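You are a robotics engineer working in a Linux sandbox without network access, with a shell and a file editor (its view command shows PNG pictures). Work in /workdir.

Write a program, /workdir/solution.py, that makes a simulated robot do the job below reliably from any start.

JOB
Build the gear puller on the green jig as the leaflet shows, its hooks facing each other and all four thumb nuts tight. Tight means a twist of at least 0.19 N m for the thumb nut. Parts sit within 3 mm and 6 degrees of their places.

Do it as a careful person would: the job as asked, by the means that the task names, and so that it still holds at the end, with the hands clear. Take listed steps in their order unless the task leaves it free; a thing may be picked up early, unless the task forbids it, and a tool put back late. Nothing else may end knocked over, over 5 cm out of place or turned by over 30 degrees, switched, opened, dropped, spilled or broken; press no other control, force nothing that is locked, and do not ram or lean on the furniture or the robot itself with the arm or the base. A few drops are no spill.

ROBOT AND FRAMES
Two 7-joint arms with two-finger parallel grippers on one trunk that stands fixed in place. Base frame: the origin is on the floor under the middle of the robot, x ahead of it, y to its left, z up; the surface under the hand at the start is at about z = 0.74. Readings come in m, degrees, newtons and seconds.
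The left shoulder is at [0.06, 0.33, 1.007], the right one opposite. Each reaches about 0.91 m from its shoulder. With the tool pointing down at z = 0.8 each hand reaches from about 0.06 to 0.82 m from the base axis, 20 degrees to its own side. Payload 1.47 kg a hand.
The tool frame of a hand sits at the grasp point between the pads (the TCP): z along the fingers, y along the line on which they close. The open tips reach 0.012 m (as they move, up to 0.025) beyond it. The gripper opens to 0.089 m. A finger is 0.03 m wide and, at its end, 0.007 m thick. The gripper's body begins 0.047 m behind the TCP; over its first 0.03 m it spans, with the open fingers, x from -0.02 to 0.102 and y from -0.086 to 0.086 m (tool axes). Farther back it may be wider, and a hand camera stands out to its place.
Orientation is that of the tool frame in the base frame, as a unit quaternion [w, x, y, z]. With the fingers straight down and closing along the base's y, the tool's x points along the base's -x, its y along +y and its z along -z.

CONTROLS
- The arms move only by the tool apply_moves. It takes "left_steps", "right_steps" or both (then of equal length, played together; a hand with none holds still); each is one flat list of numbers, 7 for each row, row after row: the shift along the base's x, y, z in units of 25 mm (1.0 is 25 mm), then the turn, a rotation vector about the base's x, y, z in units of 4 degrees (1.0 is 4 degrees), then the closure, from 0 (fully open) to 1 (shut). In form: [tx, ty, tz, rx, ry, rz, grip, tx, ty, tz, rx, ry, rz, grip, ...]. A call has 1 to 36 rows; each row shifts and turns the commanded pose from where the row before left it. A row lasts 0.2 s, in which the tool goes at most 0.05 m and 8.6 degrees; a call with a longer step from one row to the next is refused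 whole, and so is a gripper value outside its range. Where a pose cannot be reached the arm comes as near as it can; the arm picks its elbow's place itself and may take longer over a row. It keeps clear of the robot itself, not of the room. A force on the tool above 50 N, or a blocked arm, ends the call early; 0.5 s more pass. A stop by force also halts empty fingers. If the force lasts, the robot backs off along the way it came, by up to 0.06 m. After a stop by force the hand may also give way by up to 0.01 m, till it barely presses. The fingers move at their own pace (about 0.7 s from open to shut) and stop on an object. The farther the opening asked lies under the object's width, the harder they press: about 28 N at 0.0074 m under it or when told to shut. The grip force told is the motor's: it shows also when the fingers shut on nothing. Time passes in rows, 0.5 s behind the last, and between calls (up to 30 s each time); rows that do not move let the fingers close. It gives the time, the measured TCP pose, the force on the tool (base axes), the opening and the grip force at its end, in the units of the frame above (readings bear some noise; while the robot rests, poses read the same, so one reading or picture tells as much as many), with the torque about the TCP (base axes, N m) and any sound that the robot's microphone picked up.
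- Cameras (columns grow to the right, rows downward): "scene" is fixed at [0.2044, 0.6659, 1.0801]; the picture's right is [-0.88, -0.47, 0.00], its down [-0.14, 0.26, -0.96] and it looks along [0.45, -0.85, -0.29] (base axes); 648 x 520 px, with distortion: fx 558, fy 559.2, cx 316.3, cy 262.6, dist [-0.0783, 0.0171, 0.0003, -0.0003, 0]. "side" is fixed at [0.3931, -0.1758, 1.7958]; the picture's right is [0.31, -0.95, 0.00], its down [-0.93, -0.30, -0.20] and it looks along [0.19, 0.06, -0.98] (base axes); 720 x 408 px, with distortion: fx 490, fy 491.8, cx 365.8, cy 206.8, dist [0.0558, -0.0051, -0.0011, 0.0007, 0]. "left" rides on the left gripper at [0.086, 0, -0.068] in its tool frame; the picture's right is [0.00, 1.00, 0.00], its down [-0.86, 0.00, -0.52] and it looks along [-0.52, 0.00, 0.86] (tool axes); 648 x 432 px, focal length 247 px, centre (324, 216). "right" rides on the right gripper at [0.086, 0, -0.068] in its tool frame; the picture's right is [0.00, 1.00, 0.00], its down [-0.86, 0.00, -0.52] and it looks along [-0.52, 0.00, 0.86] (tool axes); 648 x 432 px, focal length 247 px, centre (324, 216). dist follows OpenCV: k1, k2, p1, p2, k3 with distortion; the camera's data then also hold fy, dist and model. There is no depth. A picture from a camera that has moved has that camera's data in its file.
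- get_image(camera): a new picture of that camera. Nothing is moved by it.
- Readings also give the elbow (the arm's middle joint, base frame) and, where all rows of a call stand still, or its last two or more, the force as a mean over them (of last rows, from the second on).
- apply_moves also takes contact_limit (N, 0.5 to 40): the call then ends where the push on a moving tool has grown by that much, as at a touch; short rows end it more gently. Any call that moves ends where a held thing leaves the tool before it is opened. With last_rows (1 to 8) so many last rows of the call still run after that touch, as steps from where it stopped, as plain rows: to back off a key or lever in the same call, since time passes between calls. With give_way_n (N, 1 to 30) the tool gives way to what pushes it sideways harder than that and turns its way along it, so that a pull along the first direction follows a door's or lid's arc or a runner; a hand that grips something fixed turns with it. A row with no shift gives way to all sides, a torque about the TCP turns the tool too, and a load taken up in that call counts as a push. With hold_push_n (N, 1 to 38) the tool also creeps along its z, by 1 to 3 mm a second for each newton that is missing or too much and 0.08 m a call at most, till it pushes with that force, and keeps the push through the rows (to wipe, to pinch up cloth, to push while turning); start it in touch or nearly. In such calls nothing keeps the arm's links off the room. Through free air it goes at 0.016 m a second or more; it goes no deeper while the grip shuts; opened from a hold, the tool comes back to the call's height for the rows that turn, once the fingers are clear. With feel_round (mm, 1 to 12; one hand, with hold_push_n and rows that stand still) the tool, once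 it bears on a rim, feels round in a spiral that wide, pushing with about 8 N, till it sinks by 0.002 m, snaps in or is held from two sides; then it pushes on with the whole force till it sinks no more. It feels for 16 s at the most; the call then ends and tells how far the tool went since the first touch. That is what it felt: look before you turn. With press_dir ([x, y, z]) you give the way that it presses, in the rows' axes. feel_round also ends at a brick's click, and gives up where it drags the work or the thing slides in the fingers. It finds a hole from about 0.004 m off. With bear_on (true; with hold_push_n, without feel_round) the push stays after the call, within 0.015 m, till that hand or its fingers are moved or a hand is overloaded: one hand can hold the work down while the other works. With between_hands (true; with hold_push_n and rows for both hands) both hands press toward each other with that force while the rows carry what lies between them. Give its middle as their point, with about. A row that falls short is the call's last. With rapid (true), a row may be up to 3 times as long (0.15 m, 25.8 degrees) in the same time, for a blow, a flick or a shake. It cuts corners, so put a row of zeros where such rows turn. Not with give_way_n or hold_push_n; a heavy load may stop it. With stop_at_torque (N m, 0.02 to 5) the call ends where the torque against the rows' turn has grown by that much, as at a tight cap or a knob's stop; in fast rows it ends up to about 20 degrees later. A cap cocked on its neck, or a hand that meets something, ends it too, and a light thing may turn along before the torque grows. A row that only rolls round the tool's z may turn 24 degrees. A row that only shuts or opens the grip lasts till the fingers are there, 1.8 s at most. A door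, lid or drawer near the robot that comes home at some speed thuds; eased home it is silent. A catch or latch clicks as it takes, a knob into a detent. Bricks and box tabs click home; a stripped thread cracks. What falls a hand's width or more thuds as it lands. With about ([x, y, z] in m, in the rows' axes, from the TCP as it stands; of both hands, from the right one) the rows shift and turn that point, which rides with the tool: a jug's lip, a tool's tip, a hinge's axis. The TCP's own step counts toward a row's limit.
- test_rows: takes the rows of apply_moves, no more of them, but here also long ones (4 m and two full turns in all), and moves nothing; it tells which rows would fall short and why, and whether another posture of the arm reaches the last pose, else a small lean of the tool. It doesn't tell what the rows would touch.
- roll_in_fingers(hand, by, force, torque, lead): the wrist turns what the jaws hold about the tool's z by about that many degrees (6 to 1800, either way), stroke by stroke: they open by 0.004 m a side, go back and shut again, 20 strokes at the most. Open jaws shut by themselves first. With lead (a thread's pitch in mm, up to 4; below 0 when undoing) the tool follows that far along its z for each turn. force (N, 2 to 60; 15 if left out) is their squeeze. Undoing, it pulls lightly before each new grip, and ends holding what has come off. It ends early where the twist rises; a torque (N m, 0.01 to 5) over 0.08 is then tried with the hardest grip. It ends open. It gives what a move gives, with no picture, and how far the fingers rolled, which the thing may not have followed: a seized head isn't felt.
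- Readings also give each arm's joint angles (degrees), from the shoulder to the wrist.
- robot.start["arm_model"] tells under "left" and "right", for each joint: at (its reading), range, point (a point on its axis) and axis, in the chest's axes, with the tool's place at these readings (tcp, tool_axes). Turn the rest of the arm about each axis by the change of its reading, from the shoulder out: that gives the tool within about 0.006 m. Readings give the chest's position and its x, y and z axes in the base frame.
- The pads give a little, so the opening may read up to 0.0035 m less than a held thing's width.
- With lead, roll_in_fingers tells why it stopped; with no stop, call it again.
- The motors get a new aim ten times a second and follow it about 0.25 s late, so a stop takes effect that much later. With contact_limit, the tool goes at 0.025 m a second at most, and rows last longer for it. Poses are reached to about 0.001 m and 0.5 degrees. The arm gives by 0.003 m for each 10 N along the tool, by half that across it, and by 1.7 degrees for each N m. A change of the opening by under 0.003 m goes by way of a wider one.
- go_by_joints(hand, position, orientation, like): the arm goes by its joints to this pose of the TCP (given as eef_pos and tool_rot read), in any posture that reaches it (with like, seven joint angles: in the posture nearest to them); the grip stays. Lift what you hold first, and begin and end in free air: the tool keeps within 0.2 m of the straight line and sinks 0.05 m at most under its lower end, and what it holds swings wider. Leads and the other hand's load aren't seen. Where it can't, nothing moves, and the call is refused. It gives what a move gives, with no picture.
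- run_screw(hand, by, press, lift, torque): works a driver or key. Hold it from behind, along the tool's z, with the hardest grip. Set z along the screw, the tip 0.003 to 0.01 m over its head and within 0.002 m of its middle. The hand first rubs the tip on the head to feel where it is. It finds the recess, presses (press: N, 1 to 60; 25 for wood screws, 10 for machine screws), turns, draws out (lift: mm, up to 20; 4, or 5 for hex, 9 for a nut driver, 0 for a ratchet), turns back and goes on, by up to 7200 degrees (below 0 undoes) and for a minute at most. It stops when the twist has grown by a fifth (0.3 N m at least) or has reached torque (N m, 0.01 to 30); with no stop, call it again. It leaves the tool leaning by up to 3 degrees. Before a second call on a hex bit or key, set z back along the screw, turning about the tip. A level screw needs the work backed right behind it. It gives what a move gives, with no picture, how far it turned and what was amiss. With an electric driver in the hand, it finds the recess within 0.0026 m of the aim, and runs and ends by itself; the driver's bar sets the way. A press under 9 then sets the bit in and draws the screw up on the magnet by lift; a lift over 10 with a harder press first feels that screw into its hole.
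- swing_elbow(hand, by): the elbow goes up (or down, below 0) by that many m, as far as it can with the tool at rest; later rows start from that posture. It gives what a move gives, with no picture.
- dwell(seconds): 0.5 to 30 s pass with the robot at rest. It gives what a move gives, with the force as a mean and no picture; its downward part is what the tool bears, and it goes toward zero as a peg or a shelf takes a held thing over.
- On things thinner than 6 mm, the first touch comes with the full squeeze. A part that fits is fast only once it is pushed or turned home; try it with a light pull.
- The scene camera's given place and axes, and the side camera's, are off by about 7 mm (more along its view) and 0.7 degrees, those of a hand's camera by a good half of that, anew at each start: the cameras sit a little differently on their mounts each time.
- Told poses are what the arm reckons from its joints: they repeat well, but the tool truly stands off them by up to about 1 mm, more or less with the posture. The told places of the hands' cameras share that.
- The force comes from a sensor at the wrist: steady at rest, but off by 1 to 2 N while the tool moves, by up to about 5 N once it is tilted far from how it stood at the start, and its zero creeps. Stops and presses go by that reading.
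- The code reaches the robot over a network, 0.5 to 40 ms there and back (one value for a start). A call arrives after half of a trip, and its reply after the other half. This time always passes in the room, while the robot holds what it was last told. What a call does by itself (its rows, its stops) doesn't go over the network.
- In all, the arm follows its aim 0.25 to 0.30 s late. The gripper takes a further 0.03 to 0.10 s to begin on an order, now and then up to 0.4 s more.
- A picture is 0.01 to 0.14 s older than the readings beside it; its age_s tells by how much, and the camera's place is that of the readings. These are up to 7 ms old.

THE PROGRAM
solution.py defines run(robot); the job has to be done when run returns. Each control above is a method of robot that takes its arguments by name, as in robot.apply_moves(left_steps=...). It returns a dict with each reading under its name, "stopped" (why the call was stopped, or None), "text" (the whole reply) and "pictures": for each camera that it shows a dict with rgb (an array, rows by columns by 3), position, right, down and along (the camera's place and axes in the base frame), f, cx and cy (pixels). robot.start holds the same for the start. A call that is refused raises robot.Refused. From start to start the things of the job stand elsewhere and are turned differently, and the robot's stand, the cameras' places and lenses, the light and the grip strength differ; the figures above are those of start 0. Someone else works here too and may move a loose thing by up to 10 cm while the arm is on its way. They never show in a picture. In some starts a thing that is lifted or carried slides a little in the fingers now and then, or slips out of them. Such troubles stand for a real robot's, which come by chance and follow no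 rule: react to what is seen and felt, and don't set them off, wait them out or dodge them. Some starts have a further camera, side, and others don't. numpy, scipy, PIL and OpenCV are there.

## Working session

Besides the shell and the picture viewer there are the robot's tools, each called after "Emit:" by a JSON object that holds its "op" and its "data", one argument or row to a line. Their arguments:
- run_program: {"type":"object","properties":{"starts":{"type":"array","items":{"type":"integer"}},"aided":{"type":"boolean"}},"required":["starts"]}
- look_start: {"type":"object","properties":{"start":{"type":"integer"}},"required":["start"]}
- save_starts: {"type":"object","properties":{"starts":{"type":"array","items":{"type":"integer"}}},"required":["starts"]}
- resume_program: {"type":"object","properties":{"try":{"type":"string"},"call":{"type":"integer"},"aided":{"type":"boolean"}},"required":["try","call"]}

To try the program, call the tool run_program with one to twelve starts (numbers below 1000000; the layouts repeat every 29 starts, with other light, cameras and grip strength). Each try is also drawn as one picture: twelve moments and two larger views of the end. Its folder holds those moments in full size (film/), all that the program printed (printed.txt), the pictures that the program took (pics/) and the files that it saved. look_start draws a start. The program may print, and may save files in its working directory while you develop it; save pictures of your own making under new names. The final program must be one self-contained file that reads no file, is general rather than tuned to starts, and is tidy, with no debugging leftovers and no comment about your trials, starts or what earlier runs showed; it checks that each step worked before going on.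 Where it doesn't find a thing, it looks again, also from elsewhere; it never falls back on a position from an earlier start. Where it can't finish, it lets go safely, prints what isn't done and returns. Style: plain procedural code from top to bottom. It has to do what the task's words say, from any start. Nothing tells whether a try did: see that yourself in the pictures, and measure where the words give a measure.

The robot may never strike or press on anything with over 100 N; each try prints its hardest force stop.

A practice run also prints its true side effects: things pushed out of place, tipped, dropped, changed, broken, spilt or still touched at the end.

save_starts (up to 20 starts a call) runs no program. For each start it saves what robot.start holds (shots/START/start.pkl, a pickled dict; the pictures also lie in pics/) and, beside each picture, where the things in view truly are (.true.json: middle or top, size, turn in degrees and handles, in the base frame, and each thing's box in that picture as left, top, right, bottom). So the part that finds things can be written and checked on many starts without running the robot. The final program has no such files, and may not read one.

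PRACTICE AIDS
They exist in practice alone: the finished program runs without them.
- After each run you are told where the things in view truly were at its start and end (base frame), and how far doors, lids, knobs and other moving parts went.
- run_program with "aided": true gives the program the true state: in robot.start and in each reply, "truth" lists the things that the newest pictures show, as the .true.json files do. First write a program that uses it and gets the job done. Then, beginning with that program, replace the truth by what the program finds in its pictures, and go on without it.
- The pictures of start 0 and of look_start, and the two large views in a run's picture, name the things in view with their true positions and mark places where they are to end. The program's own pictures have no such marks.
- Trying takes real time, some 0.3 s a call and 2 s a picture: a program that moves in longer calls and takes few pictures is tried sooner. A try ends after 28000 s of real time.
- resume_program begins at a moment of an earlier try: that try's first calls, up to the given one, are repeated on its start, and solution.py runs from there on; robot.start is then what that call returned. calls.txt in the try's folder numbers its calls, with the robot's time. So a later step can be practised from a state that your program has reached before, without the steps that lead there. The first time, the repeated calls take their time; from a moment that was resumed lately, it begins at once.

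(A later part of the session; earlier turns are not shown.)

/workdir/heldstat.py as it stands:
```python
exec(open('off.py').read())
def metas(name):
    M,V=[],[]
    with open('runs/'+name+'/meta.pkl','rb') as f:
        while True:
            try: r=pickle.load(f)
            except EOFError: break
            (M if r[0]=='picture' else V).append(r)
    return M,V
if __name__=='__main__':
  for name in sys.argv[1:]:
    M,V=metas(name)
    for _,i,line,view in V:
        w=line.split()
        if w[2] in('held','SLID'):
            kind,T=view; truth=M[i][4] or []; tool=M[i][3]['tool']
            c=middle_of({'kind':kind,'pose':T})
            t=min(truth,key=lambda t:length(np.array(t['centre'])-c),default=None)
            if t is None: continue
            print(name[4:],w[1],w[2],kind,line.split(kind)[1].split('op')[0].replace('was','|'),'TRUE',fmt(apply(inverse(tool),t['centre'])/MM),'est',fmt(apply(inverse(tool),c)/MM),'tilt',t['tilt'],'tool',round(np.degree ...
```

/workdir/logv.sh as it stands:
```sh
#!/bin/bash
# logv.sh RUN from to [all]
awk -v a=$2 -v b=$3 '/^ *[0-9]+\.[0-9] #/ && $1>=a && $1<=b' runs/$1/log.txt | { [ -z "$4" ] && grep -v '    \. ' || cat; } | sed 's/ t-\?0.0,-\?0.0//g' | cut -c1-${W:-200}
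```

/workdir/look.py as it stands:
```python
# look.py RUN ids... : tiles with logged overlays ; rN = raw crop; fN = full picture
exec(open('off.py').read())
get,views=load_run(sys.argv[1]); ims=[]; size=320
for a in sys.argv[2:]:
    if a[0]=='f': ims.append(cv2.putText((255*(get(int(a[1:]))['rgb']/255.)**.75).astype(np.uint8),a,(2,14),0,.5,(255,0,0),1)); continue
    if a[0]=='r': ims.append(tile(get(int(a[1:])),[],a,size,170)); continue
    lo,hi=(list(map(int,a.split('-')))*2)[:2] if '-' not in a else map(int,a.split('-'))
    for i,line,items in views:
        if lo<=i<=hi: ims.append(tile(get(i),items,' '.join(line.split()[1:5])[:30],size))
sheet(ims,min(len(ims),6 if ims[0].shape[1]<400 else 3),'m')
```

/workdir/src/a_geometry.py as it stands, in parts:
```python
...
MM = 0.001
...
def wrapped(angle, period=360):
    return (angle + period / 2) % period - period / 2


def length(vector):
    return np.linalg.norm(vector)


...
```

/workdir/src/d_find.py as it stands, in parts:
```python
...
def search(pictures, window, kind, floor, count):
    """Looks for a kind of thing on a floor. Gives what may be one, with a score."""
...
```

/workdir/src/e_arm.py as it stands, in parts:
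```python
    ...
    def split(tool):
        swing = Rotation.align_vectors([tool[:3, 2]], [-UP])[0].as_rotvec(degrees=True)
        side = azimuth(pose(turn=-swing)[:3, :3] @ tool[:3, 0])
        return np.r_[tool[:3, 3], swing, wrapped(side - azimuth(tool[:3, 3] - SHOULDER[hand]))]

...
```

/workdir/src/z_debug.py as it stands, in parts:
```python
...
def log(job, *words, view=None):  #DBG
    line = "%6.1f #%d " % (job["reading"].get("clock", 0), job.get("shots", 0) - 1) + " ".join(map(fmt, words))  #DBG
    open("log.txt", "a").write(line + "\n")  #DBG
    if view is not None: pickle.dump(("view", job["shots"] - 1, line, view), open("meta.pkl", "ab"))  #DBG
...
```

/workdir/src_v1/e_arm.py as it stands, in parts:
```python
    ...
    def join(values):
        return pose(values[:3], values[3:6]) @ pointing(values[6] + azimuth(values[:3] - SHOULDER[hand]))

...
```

```bash
cd /workdir && ls runs | tr '\n' ' '; f=$(ls -d runs/008*); grep -n -A200 'LIMIT 0.12' $f/log.txt | grep -e truth -e LIMIT -e torque -e roll | cut -c1-250 | sed 's/stopped in row/sir/' | awk '!/truth/ || ++n%2==0' | cut -c1-220; python3 - <<'EOF'
exec(open('heldstat.py').read().split("if __name__")[0])
M,V=metas('010_start1')
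print([t for t in M[-1][4] if 'nut' in t['name']][:2])
EOF
```

```text
003_start0 004_start0 005_start0 005_start1 005_start13 005_start14 005_start16 005_start25 005_start3 005_start9 006_start1 006_start12 006_start22 007_start12 008_start12 009_start0 009_start1 009_start12 009_start2 009_start25 009_start8 010_start0 010_start1 010_start15 010_start18 010_start19 010_start2 010_start21 010_start23 010_start25 010_start28 010_start6 010_start8 40: 503.1 #0 LIMIT 0.12
41- 504.0 #0    . l rows 20 {'stop_at_torque': 0.12} (640.3 16.5 803.3 y-4.5 t-0.0,-0.3) F [-0.50 0.90 0.30] M [-0.03 -0.04 -0.10] op 24.0 28.4 sir 3 (left hand): the torque grew by the amount asked; the commanded pose i
42- 504.0 #0 sir 3 (left hand): the torque grew by the amount asked; the commanded pose is now the measured one
44- 504.0 #1    truth [(' nut', -17.0, 0.784)]
48- 506.6 #1 LIMIT 0.18
49- 507.9 #1    . l rows 20 {'stop_at_torque': 0.18} (640.0 16.4 803.2 y10.0 t0.0,-0.3) F [-0.30 0.60 0.00] M [-0.01 -0.03 -0.09] op 24.0 27.6 sir 3 (left hand): the torque grew by the amount asked; the commanded pose is
50- 507.9 #1 sir 3 (left hand): the torque grew by the amount asked; the commanded pose is now the measured one
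52- 507.9 #2    truth [(' nut', -22.0, 0.784)]
56- 510.5 #2 LIMIT 0.22
57- 511.6 #2    . l rows 20 {'stop_at_torque': 0.22} (640.1 16.3 803.4 y25.0 t0.0,-0.2) F [-0.50 0.70 0.00] M [-0.06 -0.05 -0.08] op 23.5 28.1 sir 3 (left hand): the torque grew by the amount asked; the commanded pose is
58- 511.6 #2 sir 3 (left hand): the torque grew by the amount asked; the commanded pose is now the measured one
60- 511.6 #3    truth [('bolt', -38.0, 0.767), (' nut', -26.0, 0.784)]
64- 514.5 #3 LIMIT 0.25
65- 517.9 #3    . l rows 20 {'stop_at_torque': 0.25} (639.9 16.3 803.6 y20.3 t-0.2,-0.2) F [-0.30 0.20 -0.20] M [-0.01 -0.06 -0.06] op 24.0 28.2 sir 9 (left hand): the torque grew by the amount asked; the commanded pose 
66- 517.9 #3 sir 9 (left hand): the torque grew by the amount asked; the commanded pose is now the measured one
68- 517.9 #4    truth [(' nut', -29.0, 0.784)]
72- 520.5 #4 LIMIT 0.28
73- 524.3 #4    . l rows 20 {'stop_at_torque': 0.28} (639.8 16.5 803.5 y17.2 t-0.2,0.1) F [-0.20 0.50 0.00] M [-0.03 -0.02 -0.06] op 24.0 28 sir 9 (left hand): the torque grew by the amount asked; the commanded pose is n
74- 524.3 #4 sir 9 (left hand): the torque grew by the amount asked; the commanded pose is now the measured one
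76- 524.3 #5    truth [('bolt', -40.0, 0.767), (' nut', -31.0, 0.784)]
80- 527.1 #5 LIMIT 0.31
81- 534.0 #5    . l rows 20 {'stop_at_torque': 0.31} (640.8 16.7 803.6 y-22.0 t-0.4,0.2) F [0.90 -0.10 0.00] M [-0.05 -0.02 0.14] op 24.0 28.1  
84- 534.0 #6    truth [(' nut', -33.0, 0.784)]
88- 537.2 #6 LIMIT 0.35
89- 545.3 #6    . l rows 20 {'stop_at_torque': 0.35} (640.4 16.8 803.6 y-62.3 t-0.1,0.2) F [-0.20 0.30 -0.10] M [-0.05 -0.03 0.17] op 24.0 27.9  
92- 545.3 #7    truth [(' nut', -36.0, 0.784)]
96- 547.9 #7 LIMIT 0.45
97- 553.6 #7    . l rows 20 {'stop_at_torque': 0.45} (640.3 16.4 803.5 y-102.0 t-0.1,0.3) F [0.60 -0.40 -0.20] M [0.01 -0.01 0.19] op 24.0 28.2  
100- 553.6 #8    truth [(' nut', -37.0, 0.784)]
104- 563.4 #8    . l rows 15 {'stop_at_torque': 0.45} (640.4 16.6 802.1 y-102.2 t0.3,0.4) F [0.80 -0.20 -0.10] M [-0.02 -0.07 0.12] op 24.0 27.9  
109- 570.0 #9    . l rows 5 {'stop_at_torque': 0.45} (640.2 15.9 802.4 y-102.1 t0.0,0.0) F [1.6 0.30 0.10] M [-0.01 -0.05 0.13] op 24.0 27.9  
111- 571.1 #10    truth [(' nut', -39.0, 0.784)]
112- 578.4 #10    . l roll (640.4 16.4 803.2 y167.7 t0.3,0.2) F [-0.20 0.10 0.00] M [-0.01 -0.04 -0.01] op 36.7 0  {'fingers rolled': 90.0, 'strokes': 2}
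[{'name': 'thumb nut', 'centre': [0.64, 0.017, 0.784], 'size': [0.024, 0.024, 0.015], 'yaw': -87.0, 'tilt': 0, 'foot_top_z': [0.776, 0.791]}, {'name': 'thumb nut', 'centre': [0.59, 0.041, 0.784], 'size': [0.024, 0.024, 0.015], 'yaw': 24.0, 'tilt': 0, 'foot_top_z': [0.776, 0.791]}]
```

```bash
cd /workdir && cat > ht.py <<'EOF'
import sys,glob,re,numpy as np
for f in sorted(sum([glob.glob('runs/%s*/log.txt'%a) for a in sys.argv[1:]],[])):
    first=None; out=[]; scr=False
    for l in open(f):
        if 'PICK' in l: first=None; scr=False
        if 'STROKE' in l: scr=True
        if 'left the tool' in l: out.append('%s LEFT %s'%(l.split()[0],l.split('HT')[-1].strip() if 'HT' in l else ''))
        if ' HT ' in l and not scr and 'left the tool' not in l:
            w=l.split(' HT ')[1].split(); v=np.array(list(map(float,w[1:])))
            if first is None or w[0]!=kind: first,kind=v,w[0]
            elif np.linalg.norm(v[:3]-first[:3])>2.2 or abs(v[3]-first[3])>3:
                out.append('%s %s %s -> %s (%s)'%(l.split()[0],kind,first,v,' '.join(l.split()[4:7])[:40])); first=v
        if 'SLID' in l or 'MISSED' in l or 'STUCK' in l or 'REFUSED' in l or 'LOOK' in l: out.append(' '.join(l.split()[:8]))
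    print(f.split('/')[1]); print('\n'.join('    '+o for o in out))
EOF
python3 ht.py 010; grep -h -e ' down ' -e pushed -e FELT -e 'seated' runs/010*/log.txt | grep -B2 -A2 FELT | sed "s/'clock.*first touch//" | grep -v '^--' | awk '{$1="";$2="";printf "%s |",$0} /seated/{print ""}' | cut -c1-220
```

```text
010_start0
    230.6 yoke [ 23.4  -1.3  36.2   0.  180. ] -> [  14.2   -1.9   40.2   38.  -180. ] (rows 5 (805.2)
    230.6 #37 SLID yoke 0.116 0.569 15.7 (8.1
    236.6 yoke [  14.2   -1.9   40.2   38.  -180. ] -> [  8.4  -1.5  40.9  24.  178. ] (rows 25 (338.9)
    236.6 #38 SLID yoke 0.112 0.573 13 (0.3
    240.0 yoke [  8.4  -1.5  40.9  24.  178. ] -> [  7.2  -1.1  40.4   0.  178. ] (rows 9 (340.3)
    245.2 #39 STUCK out of reach 5 right_finger_force:
    308.1 #48 MISSED True 0
    312.4 #49 LOOK NEAR right leg [0.74 -0.46]
010_start1
    88.4 #14 SLID bolt 0.469 0.674 5.12 (-3.7
    89.3 bolt [-0.2 -0.8 25.2  0.  -5. ] -> [-0.1 -0.7 26.1  5.  -5. ] (rows 1 (638.0)
    104.5 bolt [-0.1 -0.7 26.1  5.  -5. ] -> [ -0.4  -0.8  23.3   3.  -11. ] (rows 3 {'hold_push_n':)
    148.8 #24 SLID bolt 0.407 0.612 5.55 (-2.7
    149.9 bolt [  0.4   0.3  25.7   0.  106. ] -> [  0.    0.9  25.6   8.  105. ] (rows 2 (587.0)
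    159.8 bolt [  0.    0.9  25.6   8.  105. ] -> [ -0.7   0.6  24.    4.  106. ] (rows 3 {'hold_push_n':)
010_start15
    87.6 #14 SLID bolt 0.321 0.475 4.63 (-3.1
    88.7 bolt [  0.1   0.3  25.3   0.  -62. ] -> [  0.6   0.6  25.9   6.  -77. ] (rows 1 (638.3)
    108.6 bolt [  0.6   0.6  25.9   6.  -77. ] -> [ -0.1   0.7  24.6   1.  -70. ] (rows 3 {'hold_push_n':)
    267.8 yoke [ 32.7  -0.5  18.    0.  -90. ] -> [ 30.7   0.9  18.2   0.  -90. ] (rows 25 {'contact_limit':)
    290.8 #42 LOOK NEAR left leg [0.64 -0.14]
    309.7 #46 LOOK ALL OVER left leg
    370.2 #58 LOOK ALL OVER left leg
010_start18
    258.0 #36 MISSED True 0
    261.8 #37 LOOK NEAR strap [0.44 -0.26]
010_start19
    86.1 #14 SLID bolt 0.466 0.629 4.76 (-3.8
    86.9 bolt [2.00e-01 1.00e-01 2.59e+01 0.00e+00 1.21e+02] -> [  0.2  -0.2  26.1   6.  120. ] (rows 1 (639.6)
    98.1 bolt [  0.2  -0.2  26.1   6.  120. ] -> [ -0.5  -0.5  26.2   2.  129. ] (rows 3 {'hold_push_n':)
    280.7 yoke [-32.8  -0.1  14.1   0.  -90. ] -> [-34.1   0.4  19.1  11.  -90. ] (rows 5 (735.4)
    286.5 yoke [-34.1   0.4  19.1  11.  -90. ] -> [-33.3  -0.3  21.1  12.  -89. ] (rows 25 {'contact_limit':)
    291.5 yoke [-33.3  -0.3  21.1  12.  -89. ] -> [-32.3   0.2  13.4   6.  -91. ] (rows 3 {'hold_push_n':)
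    292.2 yoke [-32.3   0.2  13.4   6.  -91. ] -> [-32.5   0.2  15.7   1.  -90. ] (rows 1 (667.9)
010_start2
    148.7 bolt [   0.4   -0.2   25.     0.  -119. ] -> [  -0.4   -0.7   21.9    2.  -108. ] (rows 3 {'hold_push_n':)
010_start21
    109.3 #18 SLID bolt 0.485 0.659 4.72 (-4.0
    110.1 bolt [  0.5   0.5  25.7   0.  -48. ] -> [ -0.    1.5  25.7   6.  -48. ] (rows 1 (639.5)
    232.9 strap [ 1.9 -0.5 23.   0.   0. ] -> [ 0.7  1.4 23.2  0.  -0. ] (rows 3 (615.0)
    259.6 strap [ 1.4 -0.8 23.3  0.   0. ] -> [-0.3  0.6 22.7  1.  -0. ] (rows 20 (615.0)
    397.1 strap [ 1.3 -0.4 23.2  0.   0. ] -> [ 0.   1.6 23.3  0.  -0. ] (rows 3 (615.7)
    466.2 LEFT leg -23.7 -18.0 64.1 180 122
    468.4 #67 LOOK NEAR nut [0.56 0.01]
010_start23
    61.6 #11 LOOK ALL OVER bolt
    191.7 bolt [ -0.5   0.3  25.7   0.  -56. ] -> [  0.6   0.1  24.2  12.  -49. ] (rows 3 {'hold_push_n':)
010_start25
    337.7 yoke [ 32.1   0.7  28.5   0.  -91. ] -> [ 23.2   0.4  45.2  37.  -82. ] (rows 5 (756.5)
    337.7 #44 SLID yoke 0.11 0.274 14.2 (24.4
    340.6 yoke [ 23.2   0.4  45.2  37.  -82. ] -> [ 14.7   0.1  51.8  44.  -80. ] (rows 10 (697.0)
    341.9 yoke [ 14.7   0.1  51.8  44.  -80. ] -> [ 16.3   0.2  49.8  40.  -81. ] (rows 3 (697.2)
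    344.2 yoke [ 16.3   0.2  49.8  40.  -81. ] -> [ 20.3  -0.1  47.6  33.  -82. ] (rows 25 {'contact_limit':)
    351.4 yoke [ 20.3  -0.1  47.6  33.  -82. ] -> [ 29.2  -0.1  35.2   6.  -88. ] (rows 3 {'hold_push_n':)
    353.4 yoke [ 29.2  -0.1  35.2   6.  -88. ] -> [ 27.5   0.1  38.9   6.  -87. ] (rows 3 {'contact_limit':)
    1147.9 #82 LOOK NEAR nut [0.78 -0.07]
010_start28
    84.9 #12 LOOK NEAR bolt [0.51 0.33]
    115.7 bolt [  0.7  -0.3  29.   94.  -82. ] -> [   1.6   -0.7   28.3    0.  -151. ] (rows 20 (422.4)
    136.4 #20 SLID bolt 0.389 0.545 5.49 (-3.5
    139.8 bolt [   0.7   -0.5   26.4    0.  -166. ] -> [   0.3   -1.2   26.6    8.  -165. ] (rows 13 (637.3)
    159.9 bolt [   0.3   -1.2   26.6    8.  -165. ] -> [   0.5   -1.3   26.4    4.  -165. ] (rows 3 {'hold_push_n':)
    228.1 bolt [ 4.00e-01 -1.00e-01  2.54e+01  0.00e+00 -1.18e+02] -> [  -1.     0.    22.8    0.  -109. ] (rows 3 {'hold_push_n':)
    303.7 strap [-0.9 -1.  23.8  0.   1. ] -> [ -1.3 -10.2  64.3   0.   -0. ] (rows 4 (560.8)
    305.9 #41 LOOK NEAR strap [0.56 0.24]
    386.4 #53 LOOK NEAR left leg [0.74 -0.24]
    635.7 LEFT nut 0.5 -0.1 73.2 0 -57
    637.9 #77 LOOK NEAR nut [0.44 -0.30]
    643.4 #77 STUCK out of reach roached as
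010_start6
    304.1 yoke [ 31.9   0.7  17.7   0.  -90. ] -> [ 31.9   0.   20.7   4.  -90. ] (rows 5 (652.8)
    334.9 yoke [ 31.9   0.   20.7   4.  -90. ] -> [ 31.   -0.1  17.9   0.  -90. ] (rows 3 {'hold_push_n':)
    456.0 LEFT strap 10.4 -7.3 11.6 49 -107
    456.0 #61 MISSED True 0.0404
    459.8 #62 LOOK NEAR strap [0.79 0.17]
010_start8
    194.2 strap [ 2.2  0.5 23.9  0.  -0. ] -> [ 0.   0.3 24.5  0.  -1. ] (rows 19 (614.9)
    349.5 strap [ 0.8  0.5 23.9  0.  -0. ] -> [-1.4  0.2 24.6  0.  -0. ] (rows 3 (615.2)
  seated nut 7.8 0.728 (-0.5 -0.4 0.0 y0.1 t0.0,0.0) |
  down [0.19 0.46 5.0] |  FELT [: [-0.0023, 0.0022, -0.0065]', 'stopped in row 3 (left hand): it sank and bears again, or is held from two sides; the commanded pose is now the measured one'] |  down [-1.9 2.5 -1.7] |  se
  seated bolt 0.1 0.661 (0.1 0.5 0.0 y-0.0 t0.0,0.0) |
  down [0.14 -0.15 7.0] |  FELT [: [-0.0003, -0.0014, -0.0054]', 'stopped in row 3 (right hand): it sank and bears again, or is held from two sides; the commanded pose is now the measured one'] |  down [0.34 -1.2 1.7] | 
  down [0.03 -0.12 3.5] |  pushed [0.03 -0.12 3.1] |  FELT [: [-0.001, 0.0002, -0.0015]'] |  down [-1.1 -0.12 -1.2] |  seated bolt -1.19 0.631 (-0.6 -0.6 0.0 y1.6 t0.0,0.0) |
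  seated nut 7.7 0.569 (-0.5 -0.4 0.0 y-0.2 t0.0,0.0) |
  down [0.38 -0.22 5.4] |  FELT [: [-0.0001, 0.0, -0.0051]'] |  down [-0.52 0.08 0.07] |  seated bolt 0.0683 0.608 (0.3 -0.3 0.0 y0.9 t0.0,0.0) |
  down [0.26 -0.40 3.5] |  pushed [0.06 -0.60 3.0] |  FELT [: [-0.0008, -0.0003, -0.0017]'] |  down [-0.64 -0.50 -1.3] |  seated bolt -1.3 0.643 (-0.1 -0.2 0.0 y0.0 t0.0,0.0) |
  seated nut 7.6 0.811 (-0.5 0.3 0.0 y-0.2 t0.0,0.0) |
  down [0.34 0.16 5.3] |  FELT [: [0.0108, 0.0102, 0.0006]'] |  down [10.0 9.8 5.8] |  down [0.50 -0.29 5.3] |  FELT [: [-0.0009, 0.0021, -0.0047]'] |  down [-0.60 1.8 0.66] |  seated bolt 0.656 0.615 (0.5 0.6 0.0 y-2.4 
  down [0.08 -0.01 3.8] |  pushed [-0.02 -0.11 3.0] |  FELT [: [-0.0012, 0.0003, -0.0009]'] |  down [-1.2 0.49 -0.50] |  seated bolt -0.5 0.619 (-0.6 0.7 0.0 y-3.6 t0.0,0.0) |
  seated strap 0.3 0.703 (-1.0 0.8 0.0 y-0.1 t0.0,0.0) |
  down [-0.39 -0.63 28.9] |  FELT [: [0.0008, 0.0003, -0.0234]', 'stopped in row 3 (left hand): it sank and bears again, or is held from two sides; the commanded pose is now the measured one'] |  down [0.91 -0.03 1.5] | 
  down [0.21 0.00 3.8] |  pushed [0.41 -0.20 3.4] |  FELT [: [0.0004, -0.0002, -0.003]'] |  down [1.2 -0.60 -2.8] |  seated bolt -2.8 0.597 (-0.2 0.7 0.0 y1.1 t0.0,0.0) |
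  seated bolt 0.099 0.603 (0.7 -0.2 0.0 y-0.3 t0.0,0.0) |
  down [0.53 -0.07 4.7] |  FELT [: [-0.0027, 0.002, -0.0045]'] |  down [-1.8 2.0 0.25] |  seated bolt 0.255 0.69 (0.2 0.1 0.0 y1.9 t0.0,0.0) |
  down [0.03 0.04 3.9] |  pushed [-0.07 0.04 3.6] |  FELT [: [0.0012, 0.0001, -0.0001]'] |  down [0.83 -0.36 0.20] |  seated bolt 0.199 0.531 (-0.1 0.1 0.0 y0.7 t0.0,0.0) |
  down [0.06 -0.12 3.6] |  pushed [0.06 -0.22 2.9] |  FELT [: [0.0002, 0.0009, -0.0009]'] |  down [0.26 0.78 -0.80] |  seated bolt -0.802 0.702 (-0.6 0.5 0.0 y-0.2 t0.0,0.0) |
  down [0.77 0.25 3.5] |  pushed [0.97 0.15 3.5] |  FELT [: [-0.0046, 0.0022, -0.0048]'] |  down [-4.8 2.8 -1.1] |  seated bolt -1.1 0.703 (0.2 0.5 0.0 y0.1 t0.0,0.0) |
  down [0.44 -0.14 3.8] |  pushed [0.04 -0.24 3.2] |  FELT [: [0.0009, -0.0001, -0.0009]'] |  down [1.4 -0.24 -0.40] |  seated bolt -0.4 0.693 (0.0 0.1 0.0 y-1.3 t0.0,0.0) |
  seated strap 0.3 0.774 (0.1 0.0 0.0 y0.6 t0.0,0.0) |
  down [-0.88 -0.33 23.7] |  FELT [: [-0.0151, -0.0026, -0.0335]', 'stopped in row 3 (left hand): it sank and bears again, or is held from two sides; the commanded pose is now the measured one'] |  down [-14.7 -3.7 -4.1]
  seated nut 7.7 0.711 (-0.8 1.0 0.0 y-0.2 t0.0,0.0) |
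  down [-0.34 0.27 5.8] |  FELT [: [-0.0018, 0.0002, -0.0042]'] |  down [-2.1 0.17 1.7] |  seated bolt 1.72 0.477 (0.9 -0.5 0.0 y-0.8 t0.0,0.0) |
  down [0.43 0.65 3.8] |  pushed [0.43 0.55 3.4] |  FELT [: [-0.0003, -0.0003, -0.0057]'] |  down [0.23 0.15 -2.2] |  seated bolt -2.2 0.694 (-0.7 0.1 0.0 y0.3 t0.0,0.0) |
  down [-0.26 0.03 3.8] |  pushed [-0.16 -0.17 3.4] |  FELT [: [-0.0005, -0.0005, -0.0017]'] |  down [-1.1 -0.57 -1.5] |  seated bolt -1.5 0.654 (-0.7 0.1 0.0 y0.7 t0.0,0.0) |
  down [-0.15 -0.21 4.3] |  pushed [-0.25 -0.11 4.1] |  FELT [: [0.0002, 0.0001, -0.0045]'] |  down [-0.45 -0.11 -0.80] |  seated bolt -0.8 0.653 (-1.1 1.2 0.0 y-0.2 t0.0,0.0) |
  down [-0.01 0.35 3.3] |  pushed [-0.01 -0.15 2.9] |  FELT [: [0.0015, 0.0002, -0.0027]'] |  down [1.3 -0.25 0.10] |  seated yoke 0.0989 0.494 (1.0 -0.0 0.0 y0.2 t0.0,0.0) |
```

```bash
cd /workdir && cat > boltstat.py <<'EOF'
exec(open('heldstat.py').read().split("if __name__")[0])
import re
for d in sorted(sum([glob.glob('runs/%s*'%a) for a in sys.argv[1:]],[])):
    M,V=metas(d[5:]); row=None
    for l in open(d+'/log.txt'):
        w=l.split()
        if ' check bolt' in l:
            i=int(w[1][1:]); x,y=float(w[6][1:])*MM,float(w[7])*MM; yaw=float(w[9][1:]); was=float(w[15][1:])
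            t=min(M[i][4],key=lambda t:length(np.array(t['centre'][:2])-(x,y)))
            row='%s #%d sc %s survey %+.0f check %+.0f'%(d[10:],i,w[4],wrapped(was-t['yaw'],60),wrapped(yaw-t['yaw'],60)); true0=t['yaw']; n=0
        elif row and 'HT bolt' in l:
            az=float(re.search(r' y(-?[\d.]+) t',l).group(1)); ty=float(w[-1])+az
            if n==0: row+=' turned by grip %+.0f'%wrapped(ty-true0); n=1
            last=ty
        elif row and (' down ' in l or 'SLID' in l):
            print(row,'at seat %+.0f'%wrapped(last-30,60),' '.join(w[2:6]) if ' down ' in l else 'SLID'); row=None
EOF
python3 boltstat.py 010; grep -h 'HT yoke' runs/010_start{8,1}/log.txt | sed -n '2,3p;8,9p' | cut -c1-200; grep -h -e 'held yoke' -e 'SLID yoke' runs/010_start{19,6}/log.txt | cut -c1-200
```

```text
tart0 #12 sc 0.767 survey +0 check -3 turned by grip +0 at seat +2 down [0.74 0.20 0.40]
tart0 #16 sc 0.747 survey +0 check -3 turned by grip +0 at seat +3 down [0.31 0.07 0.30]
tart0 #20 sc 0.54 survey -4 check +5 turned by grip -0 at seat -6 down [-0.11 0.05 3.7]
tart0 #24 sc 0.71 survey +0 check -2 turned by grip +0 at seat +2 down [-0.03 0.12 0.30]
tart1 #12 sc 0.648 survey +5 check +0 turned by grip +0 at seat -0 SLID
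tart1 #18 sc 0.673 survey -2 check -1 turned by grip +0 at seat -0 down [0.55 0.25 0.10]
tart1 #22 sc 0.472 survey -1 check +1 turned by grip +0 at seat -0 SLID
tart1 #28 sc 0.596 survey -2 check -1 turned by grip -0 at seat +2 down [0.03 -0.12 3.5]
tart15 #12 sc 0.714 survey +2 check +0 turned by grip -0 at seat -16 SLID
tart15 #18 sc 0.644 survey -6 check -2 turned by grip +1 at seat +3 down [0.65 -0.43 0.10]
tart15 #22 sc 0.808 survey +2 check +0 turned by grip -0 at seat -1 down [0.12 0.23 0.20]
tart15 #26 sc 0.791 survey +3 check +2 turned by grip -0 at seat -3 down [0.26 0.40 0.50]
tart18 #12 sc 0.605 survey -2 check +2 turned by grip +0 at seat -3 down [0.40 -0.24 0.30]
tart18 #16 sc 0.758 survey +6 check -4 turned by grip +0 at seat +4 down [0.21 0.30 0.30]
tart18 #20 sc 0.566 survey -0 check +3 turned by grip +0 at seat -2 down [0.26 -0.40 3.5]
tart18 #25 sc 0.533 survey +2 check +2 turned by grip +0 at seat -2 down [0.72 -0.36 0.70]
tart19 #12 sc 0.665 survey -1 check -0 turned by grip +0 at seat +1 SLID
tart19 #20 sc 0.692 survey +2 check -2 turned by grip +0 at seat +2 down [0.71 -0.21 0.40]
tart19 #24 sc 0.653 survey -1 check -2 turned by grip +0 at seat +2 down [0.08 -0.01 3.8]
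tart19 #29 sc 0.813 survey +2 check +2 turned by grip +0 at seat -2 down [0.12 0.08 0.50]
tart2 #12 sc 0.667 survey -1 check +1 turned by grip -0 at seat -1 down [0.58 0.11 -0.10]
tart2 #16 sc 0.665 survey +0 check -8 turned by grip +0 at seat +8 down [0.20 -0.14 0.40]
tart2 #20 sc 0.524 survey -1 check +2 turned by grip -0 at seat -2 down [0.21 0.00 3.8]
tart21 #12 sc 0.746 survey +1 check +2 turned by grip +0 at seat -2 down [0.74 -0.08 0.10]
tart21 #16 sc 0.636 survey -13 check +2 turned by grip -1 at seat -2 SLID
tart21 #22 sc 0.724 survey +2 check +2 turned by grip -0 at seat -2 down [0.03 0.04 3.9]
tart21 #27 sc 0.643 survey +4 check +3 turned by grip +0 at seat -4 down [0.06 -0.12 3.6]
tart23 #24 sc 0.732 survey -1 check -0 turned by grip +0 at seat +0 down [0.46 0.31 0.30]
tart23 #28 sc 0.724 survey -4 check +1 turned by grip +0 at seat +18 down [0.77 0.25 3.5]
tart23 #33 sc 0.742 survey -4 check +1 turned by grip +0 at seat -1 down [-0.03 -0.03 0.20]
tart25 #12 sc 0.688 survey -2 check +0 turned by grip +2 at seat +1 down [0.24 -0.67 0.40]
tart25 #16 sc 0.741 survey +4 check -0 turned by grip -0 at seat +0 down [0.40 0.02 0.20]
tart25 #20 sc 0.628 survey -3 check -6 turned by grip +1 at seat +6 down [0.35 0.39 0.30]
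tart25 #24 sc 0.696 survey +2 check -1 turned by grip +0 at seat +1 down [0.44 -0.14 3.8]
tart28 #19 sc 0.448 survey +1 check -1 turned by grip +0 at seat -1 SLID
tart28 #24 sc 0.601 survey +8 check -4 turned by grip -0 at seat +4 down [0.32 -0.10 0.40]
tart28 #28 sc 0.775 survey -2 check -0 turned by grip +0 at seat +1 down [0.43 0.65 3.8]
tart28 #33 sc 0.533 survey +2 check +3 turned by grip +0 at seat -4 down [0.22 -0.25 -0.20]
tart6 #12 sc 0.729 survey -0 check -0 turned by grip -0 at seat -0 down [0.45 0.15 0.40]
tart6 #16 sc 0.704 survey -0 check -1 turned by grip +0 at seat +1 down [0.33 0.31 0.10]
tart6 #20 sc 0.707 survey -6 check +4 turned by grip +0 at seat -4 down [-0.26 0.03 3.8]
tart6 #25 sc 0.715 survey +3 check +4 turned by grip +0 at seat -4 down [-0.15 -0.21 4.3]
tart8 #12 sc 0.622 survey -4 check +1 turned by grip -0 at seat -1 down [0.93 0.22 0.20]
tart8 #16 sc 0.585 survey -3 check -3 turned by grip -0 at seat +2 down [0.21 -0.23 0.30]
tart8 #20 sc 0.683 survey +6 check +1 turned by grip +0 at seat +0 down [0.33 0.13 0.10]
tart8 #24 sc 0.493 survey +2 check +1 turned by grip -0 at seat -2 down [-0.33 -0.34 2.9]
 214.0 #36    . l rows 5  (668.3 62.9 820.3 y-8.7 t0.2,-0.4) F [-0.50 0.50 -3.8] M [-0.05 0.05 0.00] op 11.5 27.1   HT yoke 31.3 1.3 18.2 1 -90
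 216.5 #37    . l rows 9  (607.7 -63.8 820.3 y0.1 t0.1,0.2) F [-0.20 0.70 -3.6] M [-0.10 0.07 0.01] op 11.5 27.4   HT yoke 31.3 1.2 18.2 0 -90
 285.8 #42    . l rows 17  (607.6 -15.3 821.2 y0.3 t0.0,-0.2) F [0.80 -0.70 -2.8] M [0.11 0.24 0.00] op 11.5 20.9   HT yoke 31.4 -1.0 18.2 0 -90
 287.1 #43    . l rows 3  (607.1 -16.3 814.2 y-0.2 t-0.0,-0.0) F [0.80 -0.50 -3.4] M [0.09 0.23 0.00] op 11.5 21.1   HT yoke 31.9 -0.4 18.2 0 -90
 280.7 #42 held yoke 0.255 0.379 9.7 (-33.1 -0.8 24.4 y0.1 t-8.0,-4.9) was (-33.7 0.0 22.1 y-0.0 t-12.0,-0.0) op 11.6
 283.0 #43 held yoke 0.276 0.363 14.8 (-32.4 -0.6 26.3 y0.6 t-5.3,-1.2) was (-33.7 0.0 22.1 y-0.0 t-12.0,-0.0) op 11.6
 304.1 #42 held yoke 0.368 0.554 3.98 (32.1 -0.2 27.9 y0.1 t-3.3,-1.1) was (32.9 0.0 25.5 y0.0 t-0.0,-0.0) op 11.6
 309.0 #43 held yoke 0.342 0.529 3.58 (32.1 -0.0 28.2 y-0.0 t-1.6,-1.0) was (32.9 0.0 25.5 y0.0 t-0.0,-0.0) op 11.6
```

```bash
cd /workdir && W=230 ./logv.sh 010_start6 451 457 all | cut -c1-200; grep -h -A9 'PICK strap left False [4-9]' runs/010_start{1,25}/log.txt | grep -e PICK -e 'op 7' | cut -c1-200; python3 look.py 010_start6 f61 f62 f63 >/dev/null; cp pics/m.png pics/m1.png; python3 look.py 010_start15 f42 f43 f46; python3 -c "
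import cv2,numpy as np
cv2.imwrite('pics/m.png',np.vstack([cv2.imread('pics/m1.png'),cv2.imread('pics/m.png')]))"; W=250 ./logv.sh 010_start15 282 289 all | cut -c1-220
```

```text
 451.4 #60    . l rows 3  (783.5 170.4 814.7 y-0.6 t-24.1,0.1) F [0.50 0.80 -0.50] M [-0.11 0.04 -0.05] op 87.2 0   
 451.4 #60    . miss l [0.31 0.08 0.83] [0.12 -0.13 -0.02] spare 76.1
 451.4 #61 check strap 0.53 0 (789.8 170.1 755.0 y89.1) was (790.3 170.3 755.0 y89.5)
 452.2 #61    . l rows 1  (783.4 170.3 814.5 y-0.6 t-24.1,0.1) F [0.50 0.70 -0.60] M [-0.10 0.03 -0.04] op 87.2 0   
 454.5 #61    . l rows 9 {'contact_limit': 5} (782.4 170.3 773.0 y-1.1 t-24.0,0.3) F [0.50 1.0 -0.60] M [-0.14 0.04 -0.06] op 87.2 0   
 456.0 #61    . l rows 1  (784.6 169.9 780.2 y-1.1 t-24.5,0.1) F [-2.1 1.6 7.9] M [0.11 -0.04 -0.03] op 40.4 26.8 stopped in row 1 (left hand): the held thing left the tool;   HT strap 10.4 -7.3 11.6 
 456.0 #61 MISSED True 0.0404
 476.2 #62 PICK strap left False 40.2 (791.6 207.9 770.0 y4.1 t-8.0,-0.6) 0.087
 282.1 #41    . r rows 4  (638.6 -144.2 820.4 y20.2 t-0.1,0.1) F [0.20 0.10 -0.30] M [-0.02 0.03 0.00] op 60.4 0.1   
 282.1 #41    . miss r [0.27 0.65 -0.58] [-0.09 -0.13 0.22] spare 114
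 282.1 #42 check left leg 0.651 0.513 (676.9 -131.3 740.0 y19.5) was (676.9 -130.9 740.0 y20.0)
 283.1 #42    . r rows 1  (638.7 -144.2 820.4 y20.2 t-0.1,0.1) F [0.00 0.10 -0.30] M [-0.02 0.01 0.00] op 27.2 0.1   
 285.9 #42    . r rows 11 {'contact_limit': 5} (638.7 -144.6 766.0 y19.7 t-0.0,0.1) F [0.10 0.20 -0.40] M [-0.02 0.01 0.02] op 27.2 0   
 287.3 #42    . r rows 1  (638.9 -144.5 767.0 y19.7 t-0.0,0.1) F [0.00 0.40 -0.20] M [0.01 -0.11 0.00] op 15.6 27.8   HT leg -3.0 5.8 19.0 180 90
 288.9 #42    . r rows 5  (639.0 -144.2 821.2 y19.7 t-0.0,0.1) F [-0.10 0.20 -0.20] M [-0.03 -0.01 0.00] op 0.0 14   
 288.9 #42    . miss r [0.74 0.77 0.22] [-0.11 -0.02 0.21] spare 114
 288.9 #42 SEAT left leg 0.471 (549.7 93.0 783.0 y-1.6)
 288.9 #42 LOST left leg
```

View /workdir/pics/m.png

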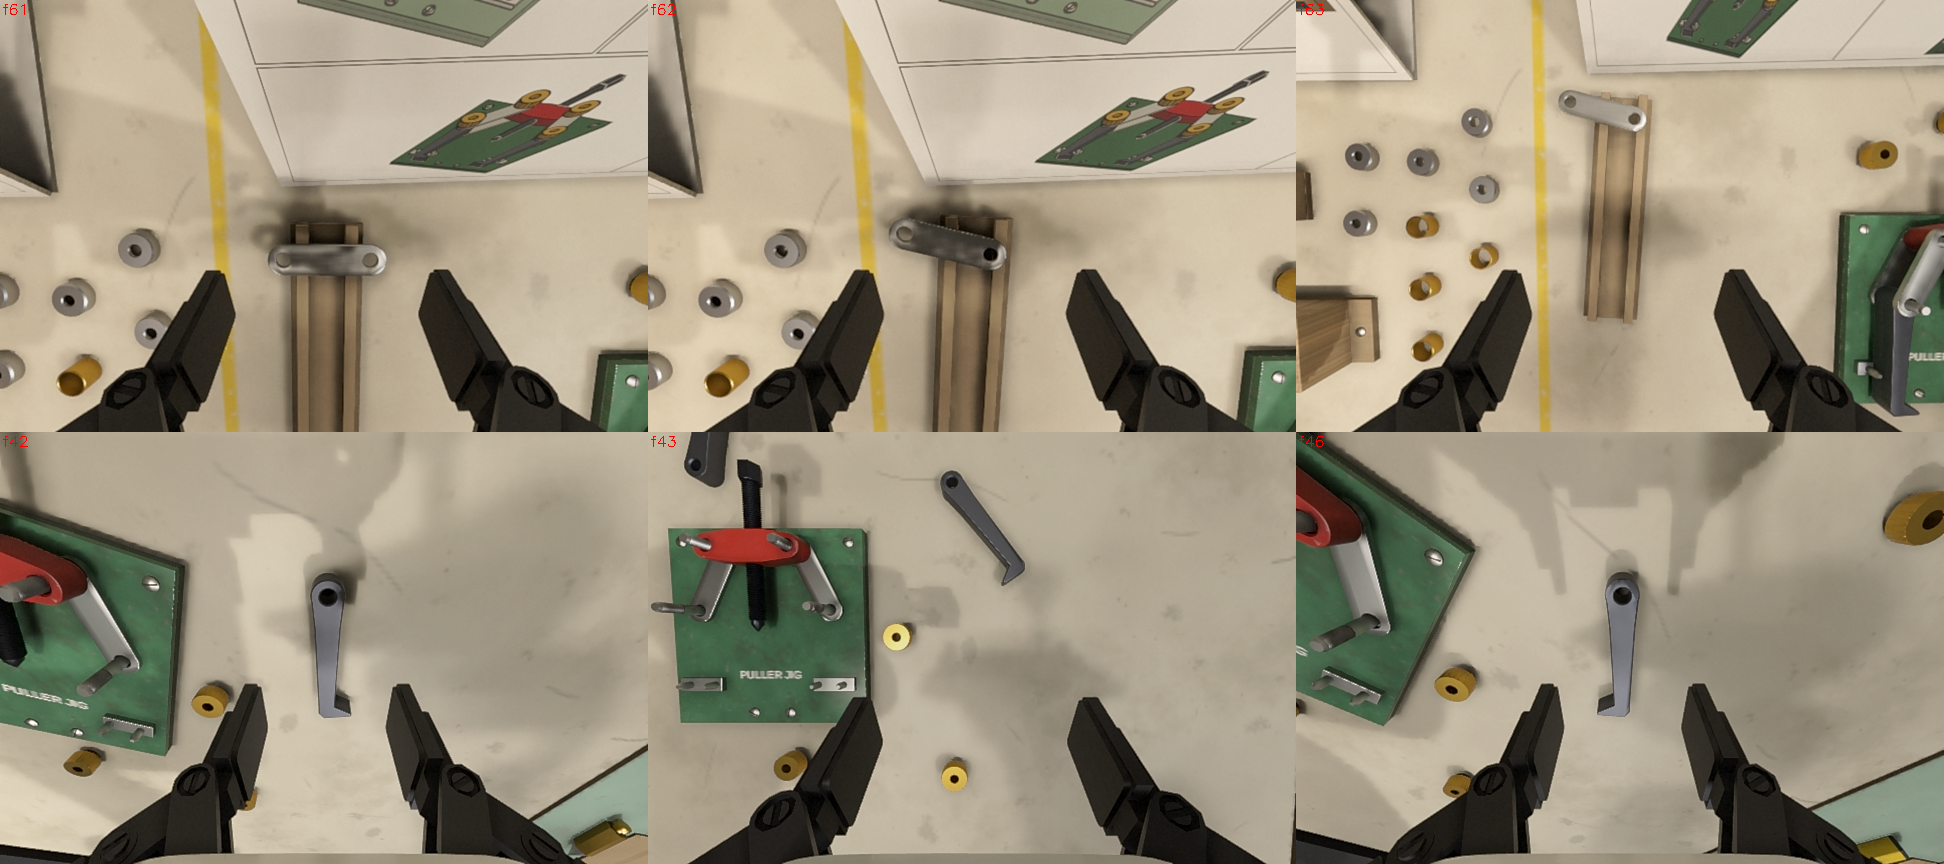

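```bash
cd /workdir && wc -l src/*.py && ls
```

```text
  136 src/a_geometry.py
   81 src/b_shapes.py
   94 src/c_fit.py
  237 src/d_find.py
  211 src/e_arm.py
  197 src/f_plan.py
  131 src/g_stock.py
  130 src/h_handle.py
  226 src/i_seat.py
   30 src/z_debug.py
 1473 total
boltstat.py
build.py
dev1.py
dev2.py
dev3.py
exp_nut.py
geo.py
heldstat.py
ht.py
jigs.pkl
kin0.py
layouts.py
lib0.py
logv.sh
look.py
mounts.pkl
off.py
pics
plansim.py
ps1.txt
ps2.txt
runs
shots
show_truth.py
solution.py
src
src_v1
start0
t1.py
view.py
```

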